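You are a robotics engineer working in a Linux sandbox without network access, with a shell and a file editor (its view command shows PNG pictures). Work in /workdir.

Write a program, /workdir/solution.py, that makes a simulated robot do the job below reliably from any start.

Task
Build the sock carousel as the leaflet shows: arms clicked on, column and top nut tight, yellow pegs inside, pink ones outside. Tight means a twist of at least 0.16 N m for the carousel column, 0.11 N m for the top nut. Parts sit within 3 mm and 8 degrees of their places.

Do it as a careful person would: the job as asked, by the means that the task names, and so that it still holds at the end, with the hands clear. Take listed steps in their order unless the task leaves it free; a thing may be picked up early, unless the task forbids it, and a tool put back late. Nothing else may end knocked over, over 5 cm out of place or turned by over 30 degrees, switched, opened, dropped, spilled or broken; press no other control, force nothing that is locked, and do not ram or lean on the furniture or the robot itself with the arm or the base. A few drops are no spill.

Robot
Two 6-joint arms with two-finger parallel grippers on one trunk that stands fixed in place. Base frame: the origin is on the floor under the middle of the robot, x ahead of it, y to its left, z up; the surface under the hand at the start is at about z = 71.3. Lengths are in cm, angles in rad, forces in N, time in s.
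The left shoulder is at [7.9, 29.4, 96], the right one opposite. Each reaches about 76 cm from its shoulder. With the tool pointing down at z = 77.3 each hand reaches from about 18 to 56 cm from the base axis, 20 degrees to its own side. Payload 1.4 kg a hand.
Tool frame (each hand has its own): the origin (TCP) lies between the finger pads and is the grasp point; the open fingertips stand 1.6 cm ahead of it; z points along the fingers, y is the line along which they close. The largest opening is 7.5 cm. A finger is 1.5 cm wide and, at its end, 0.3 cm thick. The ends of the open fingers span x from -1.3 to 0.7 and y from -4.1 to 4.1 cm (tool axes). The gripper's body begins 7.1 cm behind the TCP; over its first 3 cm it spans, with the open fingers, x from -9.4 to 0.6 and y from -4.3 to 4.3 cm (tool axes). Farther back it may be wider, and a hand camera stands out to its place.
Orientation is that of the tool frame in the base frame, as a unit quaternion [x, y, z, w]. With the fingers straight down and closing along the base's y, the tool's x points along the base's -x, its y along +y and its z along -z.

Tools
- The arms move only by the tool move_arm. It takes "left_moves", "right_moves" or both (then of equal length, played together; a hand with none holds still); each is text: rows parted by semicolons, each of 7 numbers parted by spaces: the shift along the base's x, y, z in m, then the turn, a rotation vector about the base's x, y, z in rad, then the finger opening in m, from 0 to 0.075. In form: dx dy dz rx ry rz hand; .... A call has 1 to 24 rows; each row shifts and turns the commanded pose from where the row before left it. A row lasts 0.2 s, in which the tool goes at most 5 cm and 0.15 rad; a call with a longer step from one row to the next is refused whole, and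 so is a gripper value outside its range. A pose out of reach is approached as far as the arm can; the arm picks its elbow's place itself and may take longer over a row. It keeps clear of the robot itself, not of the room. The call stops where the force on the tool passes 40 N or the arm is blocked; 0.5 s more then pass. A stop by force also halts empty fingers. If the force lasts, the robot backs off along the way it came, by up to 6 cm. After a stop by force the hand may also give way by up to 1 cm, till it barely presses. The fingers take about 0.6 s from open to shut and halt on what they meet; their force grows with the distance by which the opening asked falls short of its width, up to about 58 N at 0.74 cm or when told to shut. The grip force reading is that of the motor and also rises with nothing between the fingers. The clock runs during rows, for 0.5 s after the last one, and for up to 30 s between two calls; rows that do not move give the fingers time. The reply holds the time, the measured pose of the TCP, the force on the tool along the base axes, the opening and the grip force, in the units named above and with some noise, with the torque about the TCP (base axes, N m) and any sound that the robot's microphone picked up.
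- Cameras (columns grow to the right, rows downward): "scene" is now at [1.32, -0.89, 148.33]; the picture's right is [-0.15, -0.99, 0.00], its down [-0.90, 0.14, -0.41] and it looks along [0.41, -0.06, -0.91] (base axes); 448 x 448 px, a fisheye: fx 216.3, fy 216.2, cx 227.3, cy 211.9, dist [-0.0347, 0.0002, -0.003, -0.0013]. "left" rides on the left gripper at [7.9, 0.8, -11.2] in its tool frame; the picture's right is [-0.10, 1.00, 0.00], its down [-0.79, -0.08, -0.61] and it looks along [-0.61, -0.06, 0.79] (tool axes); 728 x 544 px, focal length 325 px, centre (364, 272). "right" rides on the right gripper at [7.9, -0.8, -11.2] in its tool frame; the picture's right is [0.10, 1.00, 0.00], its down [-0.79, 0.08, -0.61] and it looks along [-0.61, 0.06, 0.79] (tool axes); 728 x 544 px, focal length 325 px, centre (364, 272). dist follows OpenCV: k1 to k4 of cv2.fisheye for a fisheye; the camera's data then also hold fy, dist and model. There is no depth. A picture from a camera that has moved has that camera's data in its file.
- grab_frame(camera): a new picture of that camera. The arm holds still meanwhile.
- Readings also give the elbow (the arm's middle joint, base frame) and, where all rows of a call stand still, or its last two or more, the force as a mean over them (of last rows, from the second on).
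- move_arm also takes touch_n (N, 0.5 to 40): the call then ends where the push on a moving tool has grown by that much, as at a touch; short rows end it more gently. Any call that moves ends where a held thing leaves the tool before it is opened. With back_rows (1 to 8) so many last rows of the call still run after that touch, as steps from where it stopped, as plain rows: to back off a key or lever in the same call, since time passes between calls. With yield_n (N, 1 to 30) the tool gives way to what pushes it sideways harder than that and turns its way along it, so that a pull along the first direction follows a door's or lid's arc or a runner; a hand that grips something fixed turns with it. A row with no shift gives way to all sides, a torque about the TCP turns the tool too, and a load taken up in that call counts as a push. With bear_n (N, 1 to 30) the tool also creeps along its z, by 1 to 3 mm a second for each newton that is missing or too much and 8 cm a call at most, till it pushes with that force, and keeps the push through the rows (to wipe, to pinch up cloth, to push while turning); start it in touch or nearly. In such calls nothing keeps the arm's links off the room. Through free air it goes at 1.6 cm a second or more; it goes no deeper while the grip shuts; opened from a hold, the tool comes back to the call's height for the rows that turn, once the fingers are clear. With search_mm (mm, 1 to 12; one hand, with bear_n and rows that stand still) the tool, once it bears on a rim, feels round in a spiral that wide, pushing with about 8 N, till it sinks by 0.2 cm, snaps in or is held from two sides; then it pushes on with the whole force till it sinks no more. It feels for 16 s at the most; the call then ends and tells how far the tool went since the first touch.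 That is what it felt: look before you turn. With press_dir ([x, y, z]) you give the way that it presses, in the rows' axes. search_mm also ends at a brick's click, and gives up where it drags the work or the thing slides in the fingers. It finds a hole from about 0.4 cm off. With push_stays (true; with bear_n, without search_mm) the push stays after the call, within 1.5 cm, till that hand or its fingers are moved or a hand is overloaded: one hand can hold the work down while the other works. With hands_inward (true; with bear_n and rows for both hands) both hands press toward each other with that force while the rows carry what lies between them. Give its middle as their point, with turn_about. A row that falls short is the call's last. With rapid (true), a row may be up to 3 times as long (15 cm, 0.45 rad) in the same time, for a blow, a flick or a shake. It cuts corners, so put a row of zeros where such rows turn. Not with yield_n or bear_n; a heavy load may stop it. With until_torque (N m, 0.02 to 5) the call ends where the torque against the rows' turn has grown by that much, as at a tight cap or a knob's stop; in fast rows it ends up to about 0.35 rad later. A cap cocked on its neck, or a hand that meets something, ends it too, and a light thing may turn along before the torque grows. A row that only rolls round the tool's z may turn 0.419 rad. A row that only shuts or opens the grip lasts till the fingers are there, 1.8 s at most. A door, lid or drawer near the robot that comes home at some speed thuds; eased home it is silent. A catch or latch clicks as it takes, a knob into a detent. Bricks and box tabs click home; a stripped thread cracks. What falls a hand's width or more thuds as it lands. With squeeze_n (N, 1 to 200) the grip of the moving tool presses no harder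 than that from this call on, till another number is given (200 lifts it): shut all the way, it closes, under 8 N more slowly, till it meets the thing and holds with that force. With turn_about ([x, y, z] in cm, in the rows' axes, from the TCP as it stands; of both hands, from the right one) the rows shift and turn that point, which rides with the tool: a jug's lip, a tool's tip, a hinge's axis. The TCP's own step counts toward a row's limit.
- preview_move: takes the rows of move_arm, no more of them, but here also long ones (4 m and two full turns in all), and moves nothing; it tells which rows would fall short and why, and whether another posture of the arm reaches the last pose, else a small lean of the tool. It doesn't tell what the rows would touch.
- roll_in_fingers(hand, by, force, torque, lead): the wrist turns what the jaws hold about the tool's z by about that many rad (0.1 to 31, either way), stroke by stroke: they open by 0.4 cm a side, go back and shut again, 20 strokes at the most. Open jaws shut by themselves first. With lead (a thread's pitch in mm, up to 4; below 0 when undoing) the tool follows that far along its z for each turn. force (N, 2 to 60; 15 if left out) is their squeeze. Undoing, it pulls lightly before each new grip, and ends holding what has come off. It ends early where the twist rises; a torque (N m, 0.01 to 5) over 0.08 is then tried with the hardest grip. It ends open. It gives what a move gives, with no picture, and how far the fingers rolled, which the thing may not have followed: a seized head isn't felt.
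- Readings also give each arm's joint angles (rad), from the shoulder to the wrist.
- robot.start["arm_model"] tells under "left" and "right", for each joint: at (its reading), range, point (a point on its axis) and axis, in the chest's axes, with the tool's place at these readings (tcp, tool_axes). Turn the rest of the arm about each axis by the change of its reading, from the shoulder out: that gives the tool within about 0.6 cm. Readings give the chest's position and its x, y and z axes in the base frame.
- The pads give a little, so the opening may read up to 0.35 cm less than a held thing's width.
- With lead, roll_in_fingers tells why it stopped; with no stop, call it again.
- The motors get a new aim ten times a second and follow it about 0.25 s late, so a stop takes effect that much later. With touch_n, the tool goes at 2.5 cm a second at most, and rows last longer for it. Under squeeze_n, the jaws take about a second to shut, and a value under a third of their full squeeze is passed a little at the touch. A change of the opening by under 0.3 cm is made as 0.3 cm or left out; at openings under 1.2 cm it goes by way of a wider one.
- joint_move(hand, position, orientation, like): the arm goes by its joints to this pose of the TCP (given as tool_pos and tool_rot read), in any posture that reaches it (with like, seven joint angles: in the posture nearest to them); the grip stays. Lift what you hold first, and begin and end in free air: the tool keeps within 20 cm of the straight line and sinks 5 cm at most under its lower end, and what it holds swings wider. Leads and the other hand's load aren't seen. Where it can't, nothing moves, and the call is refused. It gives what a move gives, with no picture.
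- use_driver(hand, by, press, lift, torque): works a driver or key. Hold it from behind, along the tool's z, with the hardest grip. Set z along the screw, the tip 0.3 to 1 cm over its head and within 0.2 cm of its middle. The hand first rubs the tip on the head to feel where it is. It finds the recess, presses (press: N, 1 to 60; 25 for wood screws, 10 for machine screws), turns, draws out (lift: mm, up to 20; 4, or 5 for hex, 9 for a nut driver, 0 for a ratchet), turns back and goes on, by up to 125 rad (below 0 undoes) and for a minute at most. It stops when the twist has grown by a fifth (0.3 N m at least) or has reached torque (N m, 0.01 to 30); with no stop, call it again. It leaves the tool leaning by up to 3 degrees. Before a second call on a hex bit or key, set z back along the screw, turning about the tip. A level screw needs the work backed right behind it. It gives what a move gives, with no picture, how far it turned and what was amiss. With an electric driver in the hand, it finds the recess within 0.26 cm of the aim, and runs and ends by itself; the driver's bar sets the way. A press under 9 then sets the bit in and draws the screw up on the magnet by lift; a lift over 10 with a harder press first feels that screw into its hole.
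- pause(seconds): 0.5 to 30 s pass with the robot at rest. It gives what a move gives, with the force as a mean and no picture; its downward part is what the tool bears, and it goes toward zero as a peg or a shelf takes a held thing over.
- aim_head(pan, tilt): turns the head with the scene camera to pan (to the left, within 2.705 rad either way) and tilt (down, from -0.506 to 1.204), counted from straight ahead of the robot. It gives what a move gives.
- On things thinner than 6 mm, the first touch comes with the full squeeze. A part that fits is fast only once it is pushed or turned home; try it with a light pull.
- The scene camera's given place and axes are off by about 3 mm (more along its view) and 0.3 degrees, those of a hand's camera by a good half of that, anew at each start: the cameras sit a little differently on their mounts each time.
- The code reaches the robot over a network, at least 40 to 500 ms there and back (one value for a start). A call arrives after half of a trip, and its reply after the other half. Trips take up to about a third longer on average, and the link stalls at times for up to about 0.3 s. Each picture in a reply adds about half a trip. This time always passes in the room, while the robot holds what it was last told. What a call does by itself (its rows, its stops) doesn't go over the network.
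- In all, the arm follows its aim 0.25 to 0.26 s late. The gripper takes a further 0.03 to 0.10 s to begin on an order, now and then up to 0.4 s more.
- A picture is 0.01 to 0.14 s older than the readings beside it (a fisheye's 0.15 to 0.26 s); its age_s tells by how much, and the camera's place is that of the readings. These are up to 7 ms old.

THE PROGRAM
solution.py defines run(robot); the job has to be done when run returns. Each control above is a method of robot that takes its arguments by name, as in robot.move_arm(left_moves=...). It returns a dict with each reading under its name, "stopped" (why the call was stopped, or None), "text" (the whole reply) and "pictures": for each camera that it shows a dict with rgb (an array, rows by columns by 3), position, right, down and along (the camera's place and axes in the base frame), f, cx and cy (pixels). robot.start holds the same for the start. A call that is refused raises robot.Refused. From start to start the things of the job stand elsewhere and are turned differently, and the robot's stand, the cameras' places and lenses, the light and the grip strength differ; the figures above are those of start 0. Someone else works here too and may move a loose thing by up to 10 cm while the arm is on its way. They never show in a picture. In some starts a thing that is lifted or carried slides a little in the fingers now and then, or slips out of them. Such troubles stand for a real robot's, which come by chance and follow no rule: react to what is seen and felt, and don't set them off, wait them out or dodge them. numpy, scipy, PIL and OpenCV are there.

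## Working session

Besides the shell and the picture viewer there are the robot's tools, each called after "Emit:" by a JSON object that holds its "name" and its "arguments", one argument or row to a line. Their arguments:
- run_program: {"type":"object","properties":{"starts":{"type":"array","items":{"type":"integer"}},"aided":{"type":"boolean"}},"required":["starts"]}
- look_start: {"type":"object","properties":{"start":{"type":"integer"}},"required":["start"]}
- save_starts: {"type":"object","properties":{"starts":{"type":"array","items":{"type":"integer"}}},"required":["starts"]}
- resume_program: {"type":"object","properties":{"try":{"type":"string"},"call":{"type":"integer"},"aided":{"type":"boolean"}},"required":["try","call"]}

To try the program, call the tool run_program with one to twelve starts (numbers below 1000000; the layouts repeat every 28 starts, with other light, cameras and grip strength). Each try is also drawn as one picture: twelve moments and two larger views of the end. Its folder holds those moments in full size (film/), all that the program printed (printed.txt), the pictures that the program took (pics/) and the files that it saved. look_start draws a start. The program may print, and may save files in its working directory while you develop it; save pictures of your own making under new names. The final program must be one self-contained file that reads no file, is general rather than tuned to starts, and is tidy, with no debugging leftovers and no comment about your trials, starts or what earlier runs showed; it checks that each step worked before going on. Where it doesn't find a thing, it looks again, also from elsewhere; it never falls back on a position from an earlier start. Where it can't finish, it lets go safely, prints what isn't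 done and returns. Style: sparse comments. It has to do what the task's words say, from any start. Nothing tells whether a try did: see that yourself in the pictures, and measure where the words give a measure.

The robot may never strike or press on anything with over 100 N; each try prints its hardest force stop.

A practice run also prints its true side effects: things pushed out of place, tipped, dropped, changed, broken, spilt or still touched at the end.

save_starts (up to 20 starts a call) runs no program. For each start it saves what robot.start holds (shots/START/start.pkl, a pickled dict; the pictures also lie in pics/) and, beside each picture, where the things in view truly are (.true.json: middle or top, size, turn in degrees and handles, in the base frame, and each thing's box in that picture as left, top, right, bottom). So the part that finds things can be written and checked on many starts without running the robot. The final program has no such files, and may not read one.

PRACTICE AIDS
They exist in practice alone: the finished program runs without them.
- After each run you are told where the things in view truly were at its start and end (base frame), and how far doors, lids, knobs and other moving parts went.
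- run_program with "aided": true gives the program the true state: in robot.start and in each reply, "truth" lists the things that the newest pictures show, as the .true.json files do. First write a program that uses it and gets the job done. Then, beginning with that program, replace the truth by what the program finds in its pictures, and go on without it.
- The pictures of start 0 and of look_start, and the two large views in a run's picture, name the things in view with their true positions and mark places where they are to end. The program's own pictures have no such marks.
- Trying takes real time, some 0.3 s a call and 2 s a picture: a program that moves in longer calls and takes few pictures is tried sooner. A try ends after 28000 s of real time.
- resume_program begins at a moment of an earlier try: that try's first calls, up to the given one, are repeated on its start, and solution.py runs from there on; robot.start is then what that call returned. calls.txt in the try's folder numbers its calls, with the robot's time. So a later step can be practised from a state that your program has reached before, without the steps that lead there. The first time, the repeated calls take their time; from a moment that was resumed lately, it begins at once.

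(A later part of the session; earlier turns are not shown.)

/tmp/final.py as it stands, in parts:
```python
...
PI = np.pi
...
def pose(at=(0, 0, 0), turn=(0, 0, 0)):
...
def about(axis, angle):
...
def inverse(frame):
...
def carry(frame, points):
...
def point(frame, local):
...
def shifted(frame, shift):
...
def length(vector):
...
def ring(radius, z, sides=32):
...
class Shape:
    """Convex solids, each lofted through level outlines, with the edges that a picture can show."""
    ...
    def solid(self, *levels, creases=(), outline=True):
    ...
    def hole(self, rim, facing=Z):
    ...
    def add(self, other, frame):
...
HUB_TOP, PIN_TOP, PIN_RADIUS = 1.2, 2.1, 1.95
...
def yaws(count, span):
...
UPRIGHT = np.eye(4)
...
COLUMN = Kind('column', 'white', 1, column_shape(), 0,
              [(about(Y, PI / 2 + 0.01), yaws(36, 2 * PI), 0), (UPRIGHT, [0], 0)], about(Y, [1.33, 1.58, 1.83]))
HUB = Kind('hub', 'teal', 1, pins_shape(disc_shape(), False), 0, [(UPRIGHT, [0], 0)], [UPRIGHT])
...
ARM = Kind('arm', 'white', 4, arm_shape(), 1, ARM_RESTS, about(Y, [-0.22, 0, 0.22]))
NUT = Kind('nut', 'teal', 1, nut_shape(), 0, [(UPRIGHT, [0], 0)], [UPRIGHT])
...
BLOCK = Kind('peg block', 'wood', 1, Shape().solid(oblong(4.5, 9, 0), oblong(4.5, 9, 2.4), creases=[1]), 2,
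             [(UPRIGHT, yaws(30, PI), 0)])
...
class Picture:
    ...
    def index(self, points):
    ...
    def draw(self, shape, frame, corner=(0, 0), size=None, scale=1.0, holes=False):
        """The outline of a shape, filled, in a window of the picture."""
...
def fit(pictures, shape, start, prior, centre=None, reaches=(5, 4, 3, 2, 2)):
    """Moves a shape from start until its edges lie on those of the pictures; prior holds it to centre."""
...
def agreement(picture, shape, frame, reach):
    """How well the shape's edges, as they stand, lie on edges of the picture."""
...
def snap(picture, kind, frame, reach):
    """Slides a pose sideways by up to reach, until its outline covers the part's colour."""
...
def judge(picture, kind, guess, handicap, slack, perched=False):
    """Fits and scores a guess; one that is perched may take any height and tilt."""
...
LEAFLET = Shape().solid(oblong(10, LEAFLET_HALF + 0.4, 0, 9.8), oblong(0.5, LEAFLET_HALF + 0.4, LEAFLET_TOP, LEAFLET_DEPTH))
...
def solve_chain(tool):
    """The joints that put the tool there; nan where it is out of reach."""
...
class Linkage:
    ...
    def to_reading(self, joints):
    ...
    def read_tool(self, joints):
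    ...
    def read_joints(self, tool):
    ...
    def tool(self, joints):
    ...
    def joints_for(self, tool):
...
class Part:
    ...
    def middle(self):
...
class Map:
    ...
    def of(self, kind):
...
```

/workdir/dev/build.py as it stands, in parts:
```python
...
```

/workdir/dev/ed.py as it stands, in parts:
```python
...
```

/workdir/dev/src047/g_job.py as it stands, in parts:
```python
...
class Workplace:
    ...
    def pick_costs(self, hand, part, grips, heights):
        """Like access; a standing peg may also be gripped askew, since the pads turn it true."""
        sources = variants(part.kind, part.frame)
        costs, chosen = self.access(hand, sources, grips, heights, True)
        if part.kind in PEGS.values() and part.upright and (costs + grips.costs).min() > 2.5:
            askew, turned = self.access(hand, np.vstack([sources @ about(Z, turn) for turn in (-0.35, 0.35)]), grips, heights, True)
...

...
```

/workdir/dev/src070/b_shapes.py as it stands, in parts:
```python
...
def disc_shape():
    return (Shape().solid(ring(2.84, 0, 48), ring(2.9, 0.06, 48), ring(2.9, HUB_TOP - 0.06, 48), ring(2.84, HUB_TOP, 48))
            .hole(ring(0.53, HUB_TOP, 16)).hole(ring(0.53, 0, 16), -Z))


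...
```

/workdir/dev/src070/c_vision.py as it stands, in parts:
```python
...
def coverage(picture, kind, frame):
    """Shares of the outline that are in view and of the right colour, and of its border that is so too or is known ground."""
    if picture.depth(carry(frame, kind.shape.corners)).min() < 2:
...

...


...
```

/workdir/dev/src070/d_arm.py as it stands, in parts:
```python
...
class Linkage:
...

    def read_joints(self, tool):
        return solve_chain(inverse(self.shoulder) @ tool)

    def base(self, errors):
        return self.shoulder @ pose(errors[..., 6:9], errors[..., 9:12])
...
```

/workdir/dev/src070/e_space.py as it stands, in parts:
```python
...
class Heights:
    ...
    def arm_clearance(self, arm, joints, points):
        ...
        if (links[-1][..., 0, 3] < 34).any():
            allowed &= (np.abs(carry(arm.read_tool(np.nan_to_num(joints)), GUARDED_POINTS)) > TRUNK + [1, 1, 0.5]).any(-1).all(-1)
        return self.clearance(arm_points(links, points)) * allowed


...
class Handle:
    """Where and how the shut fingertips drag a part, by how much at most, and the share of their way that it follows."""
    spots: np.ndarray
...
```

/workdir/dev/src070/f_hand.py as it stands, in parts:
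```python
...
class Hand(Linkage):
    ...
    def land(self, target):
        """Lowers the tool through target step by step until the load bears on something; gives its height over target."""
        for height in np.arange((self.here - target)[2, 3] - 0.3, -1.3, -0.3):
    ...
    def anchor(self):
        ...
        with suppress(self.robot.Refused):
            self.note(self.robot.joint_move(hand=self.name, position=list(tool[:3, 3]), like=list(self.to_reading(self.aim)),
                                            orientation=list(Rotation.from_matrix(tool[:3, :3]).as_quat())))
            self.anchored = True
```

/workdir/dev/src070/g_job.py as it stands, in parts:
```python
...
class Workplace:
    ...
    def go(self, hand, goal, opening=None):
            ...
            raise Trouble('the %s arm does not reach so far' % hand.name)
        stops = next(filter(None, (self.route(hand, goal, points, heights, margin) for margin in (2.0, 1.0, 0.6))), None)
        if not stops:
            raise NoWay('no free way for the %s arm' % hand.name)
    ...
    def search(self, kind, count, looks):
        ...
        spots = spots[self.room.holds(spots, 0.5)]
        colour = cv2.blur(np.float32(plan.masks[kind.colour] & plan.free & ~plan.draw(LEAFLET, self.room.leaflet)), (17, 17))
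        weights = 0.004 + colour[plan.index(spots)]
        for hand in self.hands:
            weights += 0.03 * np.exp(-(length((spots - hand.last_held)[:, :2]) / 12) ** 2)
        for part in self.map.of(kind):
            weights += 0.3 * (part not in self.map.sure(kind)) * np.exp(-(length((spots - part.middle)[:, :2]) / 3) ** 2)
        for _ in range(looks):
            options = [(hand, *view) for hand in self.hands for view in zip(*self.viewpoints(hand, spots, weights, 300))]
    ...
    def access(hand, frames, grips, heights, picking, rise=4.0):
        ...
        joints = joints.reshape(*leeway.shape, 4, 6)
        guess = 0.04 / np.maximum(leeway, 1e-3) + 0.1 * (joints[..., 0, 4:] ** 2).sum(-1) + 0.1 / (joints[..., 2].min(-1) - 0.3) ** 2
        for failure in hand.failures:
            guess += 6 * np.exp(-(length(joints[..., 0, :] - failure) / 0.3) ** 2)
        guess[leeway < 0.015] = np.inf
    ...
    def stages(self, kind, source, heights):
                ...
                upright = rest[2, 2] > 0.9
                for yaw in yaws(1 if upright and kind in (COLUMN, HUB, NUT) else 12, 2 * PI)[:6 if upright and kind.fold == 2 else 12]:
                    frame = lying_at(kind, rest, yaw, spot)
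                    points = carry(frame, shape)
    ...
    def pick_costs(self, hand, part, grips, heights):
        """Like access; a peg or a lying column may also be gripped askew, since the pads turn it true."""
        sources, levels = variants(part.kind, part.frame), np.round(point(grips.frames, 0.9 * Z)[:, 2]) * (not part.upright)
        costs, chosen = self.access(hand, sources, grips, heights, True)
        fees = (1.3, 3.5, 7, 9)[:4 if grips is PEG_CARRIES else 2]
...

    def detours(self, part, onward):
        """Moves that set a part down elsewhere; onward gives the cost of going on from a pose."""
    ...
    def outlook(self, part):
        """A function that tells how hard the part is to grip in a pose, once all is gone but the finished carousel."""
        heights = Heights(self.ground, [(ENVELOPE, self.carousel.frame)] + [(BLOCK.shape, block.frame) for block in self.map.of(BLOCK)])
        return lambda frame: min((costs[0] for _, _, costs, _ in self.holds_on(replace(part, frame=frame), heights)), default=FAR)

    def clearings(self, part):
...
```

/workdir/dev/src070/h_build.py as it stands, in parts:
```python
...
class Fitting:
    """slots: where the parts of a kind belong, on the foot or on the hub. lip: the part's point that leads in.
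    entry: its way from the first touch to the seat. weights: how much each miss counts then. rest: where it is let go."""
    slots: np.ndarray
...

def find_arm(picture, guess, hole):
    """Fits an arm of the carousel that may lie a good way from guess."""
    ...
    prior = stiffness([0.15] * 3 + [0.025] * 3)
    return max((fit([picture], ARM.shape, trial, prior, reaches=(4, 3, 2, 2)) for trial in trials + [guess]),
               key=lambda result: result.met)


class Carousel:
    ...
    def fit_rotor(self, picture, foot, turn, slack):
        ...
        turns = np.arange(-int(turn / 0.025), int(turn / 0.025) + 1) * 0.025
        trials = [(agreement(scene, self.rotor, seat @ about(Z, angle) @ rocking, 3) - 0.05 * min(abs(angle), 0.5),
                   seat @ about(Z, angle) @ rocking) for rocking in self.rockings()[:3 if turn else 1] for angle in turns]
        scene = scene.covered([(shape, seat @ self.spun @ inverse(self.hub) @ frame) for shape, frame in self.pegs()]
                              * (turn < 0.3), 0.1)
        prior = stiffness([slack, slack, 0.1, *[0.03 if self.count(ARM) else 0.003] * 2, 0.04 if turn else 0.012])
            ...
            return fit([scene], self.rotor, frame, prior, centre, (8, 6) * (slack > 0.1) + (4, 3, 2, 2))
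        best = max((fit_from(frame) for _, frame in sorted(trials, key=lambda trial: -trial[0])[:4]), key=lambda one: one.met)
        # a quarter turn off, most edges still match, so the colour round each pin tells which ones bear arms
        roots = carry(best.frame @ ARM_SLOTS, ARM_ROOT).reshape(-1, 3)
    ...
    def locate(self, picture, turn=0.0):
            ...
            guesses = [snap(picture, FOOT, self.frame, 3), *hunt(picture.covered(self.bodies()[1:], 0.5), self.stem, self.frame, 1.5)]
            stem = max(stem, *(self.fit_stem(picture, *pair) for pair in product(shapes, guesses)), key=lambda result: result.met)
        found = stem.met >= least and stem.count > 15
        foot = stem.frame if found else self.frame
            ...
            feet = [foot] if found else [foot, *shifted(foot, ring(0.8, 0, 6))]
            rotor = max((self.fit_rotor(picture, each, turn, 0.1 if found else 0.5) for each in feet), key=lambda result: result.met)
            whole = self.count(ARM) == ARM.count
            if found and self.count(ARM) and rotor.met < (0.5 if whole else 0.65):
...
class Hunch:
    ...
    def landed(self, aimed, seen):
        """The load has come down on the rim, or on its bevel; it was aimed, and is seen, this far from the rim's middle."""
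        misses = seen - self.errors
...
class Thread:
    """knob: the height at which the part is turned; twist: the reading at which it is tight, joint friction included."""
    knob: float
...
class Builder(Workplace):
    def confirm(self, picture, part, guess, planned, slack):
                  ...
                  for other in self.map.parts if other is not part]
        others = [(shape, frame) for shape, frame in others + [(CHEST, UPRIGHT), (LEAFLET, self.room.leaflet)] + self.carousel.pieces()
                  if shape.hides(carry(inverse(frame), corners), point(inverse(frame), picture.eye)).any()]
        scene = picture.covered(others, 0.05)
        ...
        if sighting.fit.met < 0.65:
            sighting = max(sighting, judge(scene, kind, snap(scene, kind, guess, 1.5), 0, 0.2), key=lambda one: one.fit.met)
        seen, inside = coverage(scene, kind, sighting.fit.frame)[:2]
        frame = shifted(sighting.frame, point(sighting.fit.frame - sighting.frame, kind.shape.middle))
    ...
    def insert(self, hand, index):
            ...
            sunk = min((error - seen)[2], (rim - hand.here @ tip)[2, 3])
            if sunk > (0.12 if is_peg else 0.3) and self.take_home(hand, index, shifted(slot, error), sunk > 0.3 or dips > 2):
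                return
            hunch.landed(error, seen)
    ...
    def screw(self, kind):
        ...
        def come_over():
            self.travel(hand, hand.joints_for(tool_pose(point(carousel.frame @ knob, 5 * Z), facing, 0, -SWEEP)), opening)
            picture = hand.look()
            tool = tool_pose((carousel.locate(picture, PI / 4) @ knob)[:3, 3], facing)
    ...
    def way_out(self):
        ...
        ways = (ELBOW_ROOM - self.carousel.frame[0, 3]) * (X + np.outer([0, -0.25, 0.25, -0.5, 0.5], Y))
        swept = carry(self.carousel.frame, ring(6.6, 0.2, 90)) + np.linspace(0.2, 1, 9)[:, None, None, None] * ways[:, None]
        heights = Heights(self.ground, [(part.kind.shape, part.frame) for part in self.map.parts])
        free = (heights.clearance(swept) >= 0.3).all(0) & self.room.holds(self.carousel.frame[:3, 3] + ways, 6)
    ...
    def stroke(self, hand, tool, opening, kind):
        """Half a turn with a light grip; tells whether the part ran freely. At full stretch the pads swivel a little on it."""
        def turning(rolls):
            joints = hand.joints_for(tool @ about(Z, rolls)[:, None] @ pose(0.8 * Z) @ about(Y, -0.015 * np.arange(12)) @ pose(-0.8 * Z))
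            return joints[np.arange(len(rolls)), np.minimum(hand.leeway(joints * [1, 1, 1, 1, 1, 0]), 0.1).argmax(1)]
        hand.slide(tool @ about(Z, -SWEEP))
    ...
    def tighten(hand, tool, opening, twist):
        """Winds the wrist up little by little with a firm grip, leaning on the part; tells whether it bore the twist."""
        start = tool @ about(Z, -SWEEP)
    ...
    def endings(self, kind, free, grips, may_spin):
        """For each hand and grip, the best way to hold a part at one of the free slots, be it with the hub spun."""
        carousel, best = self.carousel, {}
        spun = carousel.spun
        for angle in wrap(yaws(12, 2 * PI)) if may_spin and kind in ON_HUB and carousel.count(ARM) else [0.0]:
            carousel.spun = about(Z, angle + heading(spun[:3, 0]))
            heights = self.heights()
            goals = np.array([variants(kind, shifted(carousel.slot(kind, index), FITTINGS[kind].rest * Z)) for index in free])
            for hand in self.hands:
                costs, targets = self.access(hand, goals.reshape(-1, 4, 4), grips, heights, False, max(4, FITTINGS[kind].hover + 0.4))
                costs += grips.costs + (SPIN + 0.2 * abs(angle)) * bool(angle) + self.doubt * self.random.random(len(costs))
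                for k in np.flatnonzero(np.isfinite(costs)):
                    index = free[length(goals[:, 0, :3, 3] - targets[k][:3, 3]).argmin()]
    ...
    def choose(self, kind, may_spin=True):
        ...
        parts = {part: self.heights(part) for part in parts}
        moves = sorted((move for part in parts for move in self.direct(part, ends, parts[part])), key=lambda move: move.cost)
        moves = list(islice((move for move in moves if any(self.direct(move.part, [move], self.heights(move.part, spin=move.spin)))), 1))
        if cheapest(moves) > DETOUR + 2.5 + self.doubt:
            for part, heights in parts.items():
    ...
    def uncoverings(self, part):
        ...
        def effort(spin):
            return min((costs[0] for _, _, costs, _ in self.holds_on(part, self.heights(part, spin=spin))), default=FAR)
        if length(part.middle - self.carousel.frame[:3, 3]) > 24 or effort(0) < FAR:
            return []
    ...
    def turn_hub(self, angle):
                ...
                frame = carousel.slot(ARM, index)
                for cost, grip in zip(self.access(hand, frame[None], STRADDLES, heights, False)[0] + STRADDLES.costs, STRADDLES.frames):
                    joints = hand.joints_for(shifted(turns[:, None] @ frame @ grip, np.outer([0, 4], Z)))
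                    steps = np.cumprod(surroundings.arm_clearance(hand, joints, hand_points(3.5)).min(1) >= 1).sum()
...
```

```bash
cd /workdir && cat > /tmp/e.py <<'E'
from ed import *
sub('d_arm','''    def read_joints(self, tool):
        return solve_chain(inverse(self.shoulder) @ tool)

''','')
sub('c_vision','"""Shares of the outline that are in view and of the right colour, and of its border that is so too or is known ground."""',
    '"""Shares of the outline in view and of the right colour, and of its border of that colour and on known ground."""')
sub('e_space','"""Where and how the shut fingertips drag a part, by how much at most, and the share of their way that it follows."""',
    '"""Where and how the shut fingertips drag a part, by how much, and the share of their way that it follows."""')
sub('f_hand','"""Lowers the tool through target step by step until the load bears on something; gives its height over target."""',
    '"""Lowers the tool step by step until the load bears on something; gives its height over target."""')
sub('h_build','entry: its way from the first touch to the seat. weights: how much each miss counts then. rest: where it is let go."""',
    'entry: its way from the first touch to the seat. weights: how much each miss counts. rest: where it is let go."""')
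sub('h_build','''"""The load has come down on the rim, or on its bevel; it was aimed, and is seen, this far from the rim's middle."""''',
    '''"""The load has come down on the rim; it was aimed, and is seen, this far from the rim's middle."""''')
sub('h_build','"""knob: the height at which the part is turned; twist: the reading at which it is tight, joint friction included."""',
    '"""knob: the height at which the part is turned. twist: the reading when it is tight, joint friction included."""')
sub('h_build','"""Half a turn with a light grip; tells whether the part ran freely. At full stretch the pads swivel a little on it."""',
    '"""Half a turn with a light grip; tells whether the part ran freely. At full stretch the pads swivel on it."""')
sub('h_build','"""Winds the wrist up little by little with a firm grip, leaning on the part; tells whether it bore the twist."""',
    '"""Winds the wrist up slowly with a firm grip, holding the part down; tells whether it bore the twist."""')
sub('b_shapes','''    return (Shape().solid(ring(2.84, 0, 48), ring(2.9, 0.06, 48), ring(2.9, HUB_TOP - 0.06, 48), ring(2.84, HUB_TOP, 48))
            .hole(ring(0.53, HUB_TOP, 16)).hole(ring(0.53, 0, 16), -Z))
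''','''    levels = ring(2.84, 0, 48), ring(2.9, 0.06, 48), ring(2.9, HUB_TOP - 0.06, 48), ring(2.84, HUB_TOP, 48)
    return Shape().solid(*levels).hole(ring(0.53, HUB_TOP, 16)).hole(ring(0.53, 0, 16), -Z)
''')
sub('g_job','''        guess = 0.04 / np.maximum(leeway, 1e-3) + 0.1 * (joints[..., 0, 4:] ** 2).sum(-1) + 0.1 / (joints[..., 2].min(-1) - 0.3) ** 2
''','''        guess = 0.04 / np.maximum(leeway, 1e-3) + 0.1 * (joints[..., 0, 4:] ** 2).sum(-1)
        guess += 0.1 / (joints[..., 2].min(-1) - 0.3) ** 2
''')
sub('g_job','''                for yaw in yaws(1 if upright and kind in (COLUMN, HUB, NUT) else 12, 2 * PI)[:6 if upright and kind.fold == 2 else 12]:
''','''                turns = yaws(1 if upright and kind in (COLUMN, HUB, NUT) else 12, 2 * PI)
                for yaw in turns[:6 if upright and kind.fold == 2 else 12]:
''')
sub('g_job','''        sources, levels = variants(part.kind, part.frame), np.round(point(grips.frames, 0.9 * Z)[:, 2]) * (not part.upright)
''','''        sources = variants(part.kind, part.frame)
        levels = np.round(point(grips.frames, 0.9 * Z)[:, 2]) * (not part.upright)
''')
sub('g_job','''        heights = Heights(self.ground, [(ENVELOPE, self.carousel.frame)] + [(BLOCK.shape, block.frame) for block in self.map.of(BLOCK)])
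        return lambda frame: min((costs[0] for _, _, costs, _ in self.holds_on(replace(part, frame=frame), heights)), default=FAR)
''','''        blocks = [(BLOCK.shape, block.frame) for block in self.map.of(BLOCK)]
        heights = Heights(self.ground, [(ENVELOPE, self.carousel.frame)] + blocks)
        return lambda frame: self.grip_cost(replace(part, frame=frame), heights)
''')
sub('g_job','''    def detours(self, part, onward):''','''    def grip_cost(self, part, heights):
        return min((costs[0] for _, _, costs, _ in self.holds_on(part, heights)), default=FAR)

    def detours(self, part, onward):''')
sub('h_build','''            return min((costs[0] for _, _, costs, _ in self.holds_on(part, self.heights(part, spin=spin))), default=FAR)
''','''            return self.grip_cost(part, self.heights(part, spin=spin))
''')
sub('g_job','''        stops = next(filter(None, (self.route(hand, goal, points, heights, margin) for margin in (2.0, 1.0, 0.6))), None)
''','''        routes = (self.route(hand, goal, points, heights, margin) for margin in (2.0, 1.0, 0.6))
        stops = next(filter(None, routes), None)
''')
sub('g_job','''        colour = cv2.blur(np.float32(plan.masks[kind.colour] & plan.free & ~plan.draw(LEAFLET, self.room.leaflet)), (17, 17))
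        weights = 0.004 + colour[plan.index(spots)]
''','''        colour = plan.masks[kind.colour] & plan.free & ~plan.draw(LEAFLET, self.room.leaflet)
        weights = 0.004 + cv2.blur(np.float32(colour), (17, 17))[plan.index(spots)]
''')
sub('g_job','''            weights += 0.3 * (part not in self.map.sure(kind)) * np.exp(-(length((spots - part.middle)[:, :2]) / 3) ** 2)
''','''            if part not in self.map.sure(kind):
                weights += 0.3 * np.exp(-(length((spots - part.middle)[:, :2]) / 3) ** 2)
''')
sub('f_hand','''            self.note(self.robot.joint_move(hand=self.name, position=list(tool[:3, 3]), like=list(self.to_reading(self.aim)),
                                            orientation=list(Rotation.from_matrix(tool[:3, :3]).as_quat())))
''','''            self.note(self.robot.joint_move(hand=self.name, position=list(tool[:3, 3]),
                                            orientation=list(Rotation.from_matrix(tool[:3, :3]).as_quat()),
                                            like=list(self.to_reading(self.aim))))
''')
sub('e_space','''            allowed &= (np.abs(carry(arm.read_tool(np.nan_to_num(joints)), GUARDED_POINTS)) > TRUNK + [1, 1, 0.5]).any(-1).all(-1)
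''','''            guarded = carry(arm.read_tool(np.nan_to_num(joints)), GUARDED_POINTS)
            allowed &= (np.abs(guarded) > TRUNK + [1, 1, 0.5]).any(-1).all(-1)
''')
sub('h_build','''        trials = [(agreement(scene, self.rotor, seat @ about(Z, angle) @ rocking, 3) - 0.05 * min(abs(angle), 0.5),
                   seat @ about(Z, angle) @ rocking) for rocking in self.rockings()[:3 if turn else 1] for angle in turns]
''','''        trials = [(agreement(scene, self.rotor, seat @ about(Z, angle) @ rocking, 3) - 0.05 * min(abs(angle), 0.5),
                   seat @ about(Z, angle) @ rocking)
                  for rocking in self.rockings()[:3 if turn else 1] for angle in turns]
''')
sub('h_build','''        best = max((fit_from(frame) for _, frame in sorted(trials, key=lambda trial: -trial[0])[:4]), key=lambda one: one.met)
''','''        best = best_fit(fit_from(frame) for _, frame in sorted(trials, key=lambda trial: -trial[0])[:4])
''')
sub('h_build','''            stem = max(stem, *(self.fit_stem(picture, *pair) for pair in product(shapes, guesses)), key=lambda result: result.met)
''','''            stem = best_fit([stem] + [self.fit_stem(picture, *pair) for pair in product(shapes, guesses)])
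''')
sub('h_build','''            rotor = max((self.fit_rotor(picture, each, turn, 0.1 if found else 0.5) for each in feet), key=lambda result: result.met)
''','''            rotor = best_fit(self.fit_rotor(picture, each, turn, 0.1 if found else 0.5) for each in feet)
''')
sub('h_build','''    return max((fit([picture], ARM.shape, trial, prior, reaches=(4, 3, 2, 2)) for trial in trials + [guess]),
               key=lambda result: result.met)
''','''    return best_fit(fit([picture], ARM.shape, trial, prior, reaches=(4, 3, 2, 2)) for trial in trials + [guess])
''')
sub('h_build','''def find_arm(picture, guess, hole):''','''def best_fit(fits):
    return max(fits, key=lambda result: result.met)


def find_arm(picture, guess, hole):''')
sub('h_build','''            if sunk > (0.12 if is_peg else 0.3) and self.take_home(hand, index, shifted(slot, error), sunk > 0.3 or dips > 2):
''','''            entered = sunk > (0.12 if is_peg else 0.3)
            if entered and self.take_home(hand, index, shifted(slot, error), sunk > 0.3 or dips > 2):
''')
sub('h_build','''            self.travel(hand, hand.joints_for(tool_pose(point(carousel.frame @ knob, 5 * Z), facing, 0, -SWEEP)), opening)
''','''            above = tool_pose(point(carousel.frame @ knob, 5 * Z), facing, 0, -SWEEP)
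            self.travel(hand, hand.joints_for(above), opening)
''')
sub('h_build','''        swept = carry(self.carousel.frame, ring(6.6, 0.2, 90)) + np.linspace(0.2, 1, 9)[:, None, None, None] * ways[:, None]
''','''        rim = carry(self.carousel.frame, ring(6.6, 0.2, 90))
        swept = rim + np.linspace(0.2, 1, 9)[:, None, None, None] * ways[:, None]
''')
sub('h_build','''            joints = hand.joints_for(tool @ about(Z, rolls)[:, None] @ pose(0.8 * Z) @ about(Y, -0.015 * np.arange(12)) @ pose(-0.8 * Z))
''','''            swivels = pose(0.8 * Z) @ about(Y, -0.015 * np.arange(12)) @ pose(-0.8 * Z)
            joints = hand.joints_for(tool @ about(Z, rolls)[:, None] @ swivels)
''')
sub('h_build','''        carousel, best = self.carousel, {}
''','''        carousel, fitting, best = self.carousel, FITTINGS[kind], {}
''')
sub('h_build','''shifted(carousel.slot(kind, index), FITTINGS[kind].rest * Z)) for index in free])''','''shifted(carousel.slot(kind, index), fitting.rest * Z)) for index in free])''')
sub('h_build','''                costs, targets = self.access(hand, goals.reshape(-1, 4, 4), grips, heights, False, max(4, FITTINGS[kind].hover + 0.4))
                costs += grips.costs + (SPIN + 0.2 * abs(angle)) * bool(angle) + self.doubt * self.random.random(len(costs))
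''','''                costs, targets = self.access(hand, goals.reshape(-1, 4, 4), grips, heights, False, rise)
                costs += grips.costs + fee + self.doubt * self.random.random(len(costs))
''')
sub('h_build','''            heights = self.heights()
            goals =''','''            heights, fee = self.heights(), (SPIN + 0.2 * abs(angle)) * bool(angle)
            goals =''')
sub('h_build','''        spun = carousel.spun
''','''        spun, rise = carousel.spun, max(4, fitting.hover + 0.4)
''')
sub('h_build','''        moves = sorted((move for part in parts for move in self.direct(part, ends, parts[part])), key=lambda move: move.cost)
        moves = list(islice((move for move in moves if any(self.direct(move.part, [move], self.heights(move.part, spin=move.spin)))), 1))
''','''        options = (move for part in parts for move in self.direct(part, ends, parts[part]))
        moves = list(islice((move for move in sorted(options, key=lambda option: option.cost)
                             if any(self.direct(move.part, [move], self.heights(move.part, spin=move.spin)))), 1))
''')
sub('h_build','''                for cost, grip in zip(self.access(hand, frame[None], STRADDLES, heights, False)[0] + STRADDLES.costs, STRADDLES.frames):
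''','''                costs = self.access(hand, frame[None], STRADDLES, heights, False)[0] + STRADDLES.costs
                for cost, grip in zip(costs, STRADDLES.frames):
''')
sub('h_build','''        others = [(shape, frame) for shape, frame in others + [(CHEST, UPRIGHT), (LEAFLET, self.room.leaflet)] + self.carousel.pieces()
''','''        others += [(CHEST, UPRIGHT), (LEAFLET, self.room.leaflet)] + self.carousel.pieces()
        others = [(shape, frame) for shape, frame in others
''')
sub('h_build','''            sighting = max(sighting, judge(scene, kind, snap(scene, kind, guess, 1.5), 0, 0.2), key=lambda one: one.fit.met)
''','''            nearby = judge(scene, kind, snap(scene, kind, guess, 1.5), 0, 0.2)
            sighting = max(sighting, nearby, key=lambda one: one.fit.met)
''')
E
dev/py /tmp/e.py
cat > dev/wrap.py <<'E'
import ast,glob,io,tokenize
for f in sorted(glob.glob('/workdir/dev/src/[a-z]_*.py')):
    src=open(f).read(); before=ast.dump(ast.parse(src)); skip=set()
    while True:
        lines=src.split('\n'); toks=list(tokenize.generate_tokens(io.StringIO(src).readline))
        long=[i for i,l in enumerate(lines) if len(l)>120 and 'trace(' not in l and l not in skip]
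        if not long: break
        i=long[0]; l=lines[i]; stack=[]; cands=[]; prev=None
        for t in toks:
            if t.start[0]>i+1: break
            if t.start[0]==i+1 and stack and prev is not None and prev.end[0]==i+1 and t.string not in ')]}':
                rank={'for':0,'if':1.2,'else':1.5,'or':1,'and':1.2,'+':2,'@':2.5}.get(t.string, 0.8 if prev.string==',' else None)
                if rank is not None and not (prev.string==',' and stack[-1][1]) and len(l[:t.start[1]].rstrip())<=120 and stack[-1][0]+len(l)-t.start[1]<=120:
                    cands.append((3*len(stack)+rank-t.start[1]/200,t.start[1],stack[-1][0]))
            if t.type==tokenize.OP and t.string in '([{': stack.append([t.end[1],False])
            elif t.type==tokenize.OP and t.string in ')]}': stack.pop()
            elif stack and t.string in ('for','in'): stack[-1][1]=t.string=='for'
            prev=t
        if not cands: skip.add(l); print('LEFT',f,l); continue
        _,c,ind=min(cands); lines[i:i+1]=[l[:c].rstrip(),' '*ind+l[c:]]; src='\n'.join(lines); print('\n'.join(lines[i:i+2]))
    assert ast.dump(ast.parse(src))==before; open(f,'w').write(src)
E
python3 dev/wrap.py
```

```text
    return share(free, body), share(colour, core & free), share(colour, border & free), share(table | props,
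                                                                                              border & (free | props))
            if rest is UPRIGHT and kind in PEGS.values() and in_block(picture,
                                                                      picture.cast(middle, height + BLOCK_FLOOR)):
                yield lying_at(kind, rest, turns[best] + PI, point(frame @ END_FOR_END, kind.shape.middle),
                               lift), handicap
                        for guess, handicap in guesses(picture, kind, evidence, centres[k], boxes[k, 2:4].max() / 2,
                                                       area, perched):
                            if kind is ARM and not perched and (not tumbled
                                                                or max(one.score for one in options) > 0.88):
LEAFLET = Shape().solid(oblong(10, LEAFLET_HALF + 0.4, 0, 9.8),
                        oblong(0.5, LEAFLET_HALF + 0.4, LEAFLET_TOP, LEAFLET_DEPTH))
        if self.kind.colour != other.kind.colour and (BLOCK in (self.kind, other.kind) or self.perched
                                                      or other.perched):
                news.append((sighting, Part(kind, frame, merit, self.clock, rest=frame, votes=sighting.vote,
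                                            perched=sighting.perched)))
FINGER_POINTS = {side: np.vstack([skin(solid, 4, spacing)
                                  for solid, spacing in zip(finger.solids, (0.6, 0.8, 1.1, 1.6))])
                         carry(pose([8.6, 0, -12], -0.66 * Y),
                               box_points((-1.25, -2.1, -1.25), (1.25, 2.1, 1.25), 1.4)),
    return np.vstack([points[points[:, 1] == 0][::2] + side * opening / 2 * Y
                      for side, points in FINGER_POINTS.items()])
    limbs = [carry(links[3], BALL)] + [point(links[2], share * FOREARM * Z)[..., None, :] + BALL
                                       for share in (0.4, 0.7)]
        grips.append(pinches(point(frame, z * Z) * (X + Y), width, leans, 0.2, TIPS, heading(-frame[:3, 2]) + turn,
                             cost))
    grips = sum((pinches((x, 0, 0.55), ARM_TOP, [0, 20, 40], pad=TIPS, turn=turn) for x in (-2, 2) for turn in (0, PI)),
                NO_GRIPS)
COLUMN_GRIPS = pinches((0, 0, 7.0), 2.85, [0], pad=(0, 0, 0.8)) + pinches((0, 0, 5.5), 2.85, SIDE_LEANS,
                                                                          pad=(-0.4, 0, 0.6))
CARRIES = {COLUMN: sum((pinches((0, 0, z), 2.85, CROSS_LEANS, pad=TIPS, cost=0.7) for z in (2.2, 4.5, 6.8)),
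                       COLUMN_GRIPS),
           ARM: sum([pinches((x, 0, 0.5), 1.8, FLAT_LEANS[1::2], 0.2, turn=turn) for x in (-1.5, 1, 3.8)
                     for turn in (0, PI)]
                    + [pinches((4.3 * side, 0, 0.6), 1.8, FLAT_LEANS[-4:], 0.2, TIPS, PI * (side > 0), 0.7)
                       for side in (-1, 1)],
END_GRIPS = sum((pinches((x, 0, 0.5), 1.8, FLAT_LEANS, 0.2, turn=turn) for x in (-4.1, 4.1) for turn in (0, PI)),
                NO_GRIPS)
HANDLES = {HUB: [Handle(np.array([HUB_TOP * Z]), TOUCHES, (3, 6, 9, 12)),
                 Handle(ring(0.9, HUB_TOP + 0.3, 6), LONG_TOUCHES, (3,), 0.6)],
           ARM: [Handle(np.array([(0, 2.4, 0.55), (0, -2.4, 0.55), (6.4, 0, 0.55), (-6.4, 0, 0.55)]), LONG_TOUCHES,
                        (4, 7, 10),
                                           Handle(ring(0.5, 3, 4), FLAT_TOUCHES, (3,), 0.6, 1.5, cost=8,
                                                  upright=False)])}
        turn, width = min(PEG_HOLDS, key=lambda hold: abs(hold[1] - 0.08 - width)
                          + 0.05 * abs(wrap(hold[0] - planned - askew, PI)))
        bodies = [(BERTH if part.kind in PEGS.values() and part.upright
                   and part.frame[2, 3] < TABLE + 0.3 else part.kind.shape,
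            return [joints] + [stop
                               for stop in lifted + raised + drawn if hand.leeway(stop) > 0.02 and clear(joints, stop)]
        plan = plan.covered([(part.kind.shape, part.frame)
                             for part in self.map.parts if part.looks and part.merit > 0.5], 0.7)
            options = [(hand, *view) for hand in self.hands
                       for view in zip(*self.viewpoints(hand, spots, weights, 300))]
            for spot in spots[(spots[:, 2] > part.middle[2]
                               + 0.2 * (not part.upright)) & (handle.upright == part.upright)]:
            gains = ((move, self.remoteness(part.middle) - self.remoteness(part.middle + move.way))
                     for move in self.drags(part, heights))
        scores = [np.roll(arms, k) @ borne + 0.8 * (k == 0) - 0.05 * abs(gap(quarters[k], self.hub)[5])
                  for k in range(4)]
            guesses = [snap(picture, FOOT, self.frame, 3),
                       *hunt(picture.covered(self.bodies()[1:], 0.5), self.stem, self.frame, 1.5)]
        others = [(entry[0].shape, foot @ inverse(self.frame) @ self.slot(*entry))
                  for entry in self.filled if entry != (kind, index)]
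LEANING = np.array([about(Z, turn) @ pose(-side * ARM_END * X, -side * slope * Y)
                    @ pose([side * ARM_END, 0, ARM_TOP], PI * X)
            ends += [Move(costs[k] + 6 * height, None, hand, grips[[k]], None, targets[k])
                     for k in np.flatnonzero(np.isfinite(costs))]
```

```bash
cd /workdir && sed -n '210,228p;280,310p;345,410p' dev/src/c_vision.py; sed -n '128,138p' dev/src/d_arm.py; sed -n '255,272p' dev/src/e_space.py
```

```text
def coverage(picture, kind, frame):
    """Shares of the outline in view and of the right colour, and of its border of that colour and on known ground."""
    if picture.depth(carry(frame, kind.shape.corners)).min() < 2:
        return 0, 0, 0, 0
    corner, size = picture.window(kind.shape, frame, 8)
    body = picture.draw(kind.shape, frame, corner, size)
    core = grow(picture.draw(kind.shape, frame, corner, size, holes=True), -1)
    border = grow(body, 5) & ~grow(body, 2)
    free, colour, table, props = (crop(mask, corner, size) > 0 for mask in
                                  (picture.free, picture.masks[kind.colour], picture.masks['table'], picture.props))

    def share(mask, region):
        return (mask & region).sum() / (region.sum() + 1e-3)
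    return share(free, body), share(colour, core & free), share(colour, border & free), share(table | props,
                                                                                              border & (free | props))



def guesses(picture, kind, evidence, pixel, reach, area, perched):
    every_yaw = max((turns for _, turns, _ in kind.rests), key=len)
    for rest, turns, handicap in [(tilt, every_yaw, 0.12) for tilt in kind.perches] if perched else kind.rests:
        height = point(kind.shape.on_table(rest), kind.shape.middle)[2]
        lift = max(0, TABLE + 2.4 - height) if perched else 0
        place = picture.cast(pixel, height + lift)
        if not kind.shape.radius + 1 < picture.depth(place) < (40 if perched or kind is ARM and handicap else 150):
            continue
        first = lying_at(kind, rest, 0, place, lift)
        if not 0.3 < area / (picture.draw(kind.shape, first).sum() + 1) < 6:
            continue
        frames = pose(place) @ about(Z, np.array(turns)) @ pose(-place) @ first
        found = match_outline(picture, kind, frames, evidence, reach)
        best = np.argmax([score for score, _ in found])
        if found[best][0] > 0.35:
            middle = pixel + found[best][1]
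            if rest is UPRIGHT and kind in PEGS.values() and in_block(picture,
                                                                      picture.cast(middle, height + BLOCK_FLOOR)):
                lift = BLOCK_FLOOR
            frame = lying_at(kind, rest, turns[best], picture.cast(middle, height + lift), lift)
            yield frame, handicap
            if kind is COLUMN and len(turns) > 1:
                yield lying_at(kind, rest, turns[best] + PI, point(frame @ END_FOR_END, kind.shape.middle),
                               lift), handicap


END_FOR_END = pose(COLLAR_TOP * Z, PI * X)
COLUMN_BODY = Shape().solid(ring(1.65, 0), ring(1.65, COLLAR_TOP))


def judge(picture, kind, guess, handicap, slack, perched=False):
    """Fits and scores a guess; one that is perched may take any height and tilt."""
    guess, give = match_holes(picture, guess) if kind is ARM and guess[2, 2] > 0.5 else guess, slack + 2 * perched
    prior = stiffness([1 + perched, 1 + perched, 0.03 + give, *[0.005 + give / 12] * 2, 0.3])
    result = fit([picture], kind.shape, guess, prior, reaches=(7, 6) * perched + (5, 4, 3, 2, 2))
    seen, inside, outside, ground = coverage(picture, kind, result.frame)
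    score = (inside - outside + result.met) / 2 - handicap - max(0, 0.25 - ground) * 2 - max(0, 0.7 - seen)
    score -= 0.03 * ((result.frame[2, 3] - guess[2, 3]) / (0.1 + give)) ** 2
    score -= 0.2 * perched * max(0, TABLE - 0.5 - carry(result.frame, kind.shape.corners)[:, 2].min())
    vote = 0.0
    if kind is COLUMN and guess[2, 2] < 0.5:
        vote = spindle_sign(picture, result.frame) - spindle_sign(picture, result.frame @ END_FOR_END)
    middle = point(result.frame, kind.shape.middle)
    place = picture.cast(picture.project(middle), point(guess, kind.shape.middle)[2])
    frame = about(Z, gap(result.frame, guess)[5]) @ guess
    frame = result.frame if perched else shifted(frame, place - point(frame, kind.shape.middle))
    return Sighting(kind, frame, result, score + 0.1 * min(vote, 0), seen, vote, perched)


def is_credible(sighting):
    """An unusual pose needs better evidence."""
    if sighting.kind.on_edge(sighting.frame):
        return sighting.score > 0.75
    return not sighting.perched or min(sighting.seen, sighting.fit.met) > 0.72


def detect(picture, room, slack, kinds, strays=(), tumbled=False):
    """The parts on the table in a picture whose camera is known to within slack. Strays may also be perched, and
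    an arm that has tumbled may lie on its edge."""
    sightings = []
    for colour in dict.fromkeys(kind.colour for kind in kinds):
        mask = picture.masks[colour] & picture.free
        if colour == 'white':
            mask &= ~picture.draw(LEAFLET, room.leaflet)
        mask = grow(grow(grow(mask, 1), -2), 1)
        evidence = np.float32(mask) + 0.45 * (~picture.free | picture.masks['pink'] | picture.masks['yellow']) * ~mask
        evidence = cv2.GaussianBlur(np.float32(evidence), (0, 0), 0.7)
        for _ in range(3):
            count, labels, boxes, centres = cv2.connectedComponentsWithStats(np.uint8(mask))
            for k in range(1, count):
                area, blob, options = boxes[k, 4], labels == k, []
                if area < 50 or not room.holds(picture.cast(centres[k], TABLE + 1), -1.5 - 2 * slack):
                    continue
                for perched, kind in [(False, kind) for kind in kinds] + [(True, kind) for kind in strays]:
                    if kind.colour == colour and not (perched and any(option.score > 0.8 for option in options)):
                        for guess, handicap in guesses(picture, kind, evidence, centres[k], boxes[k, 2:4].max() / 2,
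                                                       area, perched):
                            options.append(judge(picture, kind, guess, handicap, slack, perched))
                            if kind is ARM and not perched and (not tumbled
                                                                or max(one.score for one in options) > 0.88):
                                break
                best = max(filter(is_credible, options), key=lambda option: option.score, default=None)
                if best and best.score > 0.5 and room.holds(best.frame[:3, 3], -0.5 - 2 * slack):
                    sightings.append(best)
                    taken = grow(picture.draw(best.kind.shape, best.fit.frame), 3)
                    evidence[taken] = np.minimum(evidence[taken], 0.3)
                    blob &= taken
                mask &= ~blob
            mask = grow(grow(mask, -2), 2)
    return sightings


# ---------------------------------------------------------------- the room

def plan_view(shot, scale=6):
    """The fisheye's picture as a pinhole would take it that looks straight down."""
    def upright(self):
        return self.frame[2, 2] > 0.97

    def overlaps(self, other):
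        if self.kind.colour != other.kind.colour and (BLOCK in (self.kind, other.kind) or self.perched
                                                      or other.perched):
            return False
        outlines = [cv2.convexHull(np.float32(carry(p.frame, p.kind.shape.corners)[:, :2])) for p in (self, other)]
        return cv2.intersectConvexConvex(*outlines)[0] > 0.3 * min(map(cv2.contourArea, outlines))


    hand: 'Hand'
    grip: Grips
    source: np.ndarray
    target: np.ndarray
    index: int = None
    spin: float = 0.0
    handle: Handle = None

    @property
    def way(self):
        return self.handle.share * (self.target - self.source)[:3, 3]

    def settled(self, width):
        """This move, after the pads have turned a standing peg so that it shows this width."""
        planned, askew = heading(self.grip.frames[0, :3, 1]) - PI / 2, gap(self.source, self.part.frame)[5]
        turn, width = min(PEG_HOLDS, key=lambda hold: abs(hold[1] - 0.08 - width)
                          + 0.05 * abs(wrap(hold[0] - planned - askew, PI)))
        back = about(Z, wrap(planned - turn, PI))
```

```bash
cd /workdir && ls dev dev/src && wc -l dev/src/*.py && cat dev/final.py && cat dev/final_main.py
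```

```text
dev:
a.png
an1.py
armdb.py
b.png
ba0.py
ba1.pkl
ba1.py
base.py
brief.py
build.py
calfit.py
calls.py
cmp.py
coarse.pkl
colstat.py
devrun.py
dips.py
dips2.py
ed.py
endpegs.py
events.py
explore1.py
explore2.py
explore3.py
explore4.py
explore5.py
explore6.py
film.py
final.py
final_main.py
fit0.py
go
helddb.py
heldstat.py
jl.py
joints.py
kin.py
lay.py
lay0.png
lay1.png
lib.py
lint.py
looks47_1.pkl
looks47_2.pkl
looks47_3.pkl
looks47_3_699.pkl
looks47_3_739.pkl
looks47_3_894.pkl
looks47_5.pkl
lying.py
maperr.py
models0.py
mounts.py
moved.py
near.py
notes.py
nutdb.py
ortho.py
ov.py
ov0.py
ovs.py
p
pegdb.py
play.pkl
plot.py
pnp.py
pnp6.pkl
pnp7.1.pkl
pnp7.10.pkl
pnp7.17.pkl
py
rect.py
replay.py
resurvey.py
rotdb.py
sheet.py
sim.py
simall
slant.py
src
src047
src051
src055
src057
src059
src060
src061
src063
src066
src067
src070
st.py
sum.py
survey.py
survey0.png
survey1.png
survey2.png
t_a.py
t_bias.py
t_col.py
t_foot.py
t_held.py
t_held2.py
t_lie.py
t_map.py
t_nut.py
t_play.py
t_play2.py
t_room.py
t_rot.py
t_rot2.py
t_yaw.py
tight.py
tr
truth.pkl
truthdb.py
txt.py
wrap.py
x1.py
x10.py
x2.py
x3.py
x4.py
x5.py
x6.py
x7.py
x8.py
x9.py
x_drop.py
x_proud.py
xlib.py
zoom.py

dev/src:
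a_geom.py
b_shapes.py
c_vision.py
d_arm.py
e_space.py
f_hand.py
g_job.py
h_build.py
   106 dev/src/a_geom.py
   188 dev/src/b_shapes.py
   476 dev/src/c_vision.py
   323 dev/src/d_arm.py
   276 dev/src/e_space.py
   237 dev/src/f_hand.py
   389 dev/src/g_job.py
   987 dev/src/h_build.py
  2982 total
import ast,sys; sys.path.insert(0,'/workdir/dev')
import build
src=build.source().rstrip()+'\n'+open('/workdir/dev/final_main.py').read(); lines=src.split('\n'); drop=set()
for node in ast.walk(ast.parse(src)):
    if isinstance(node,ast.Expr) and isinstance(node.value,ast.Call) and getattr(node.value.func,'id','') in ('trace','debug','checkpoint') \
       or isinstance(node,ast.Assign) and ast.unparse(node.targets[0]).startswith('LAST'):
        drop|=set(range(node.lineno-1,node.end_lineno))
out='\n'.join(l for i,l in enumerate(lines) if i not in drop)
while '\n\n\n\n' in out: out=out.replace('\n\n\n\n','\n\n\n')
open(sys.argv[1] if len(sys.argv)>1 else '/workdir/solution.py','w').write(out.rstrip()+'\n')


def run(robot):
    builder = None
    try:
        builder = Builder(robot)
        builder.build()
    except (Trouble, ValueError, robot.Refused) as trouble:
        print('Stopped: %s. Not done: %s.' % (trouble, builder.give_up() if builder else 'everything'))
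    else:
        print('Not seen to sit home: %s.' % ', '.join(builder.unseen) if builder.unseen else 'The carousel is built.')
```

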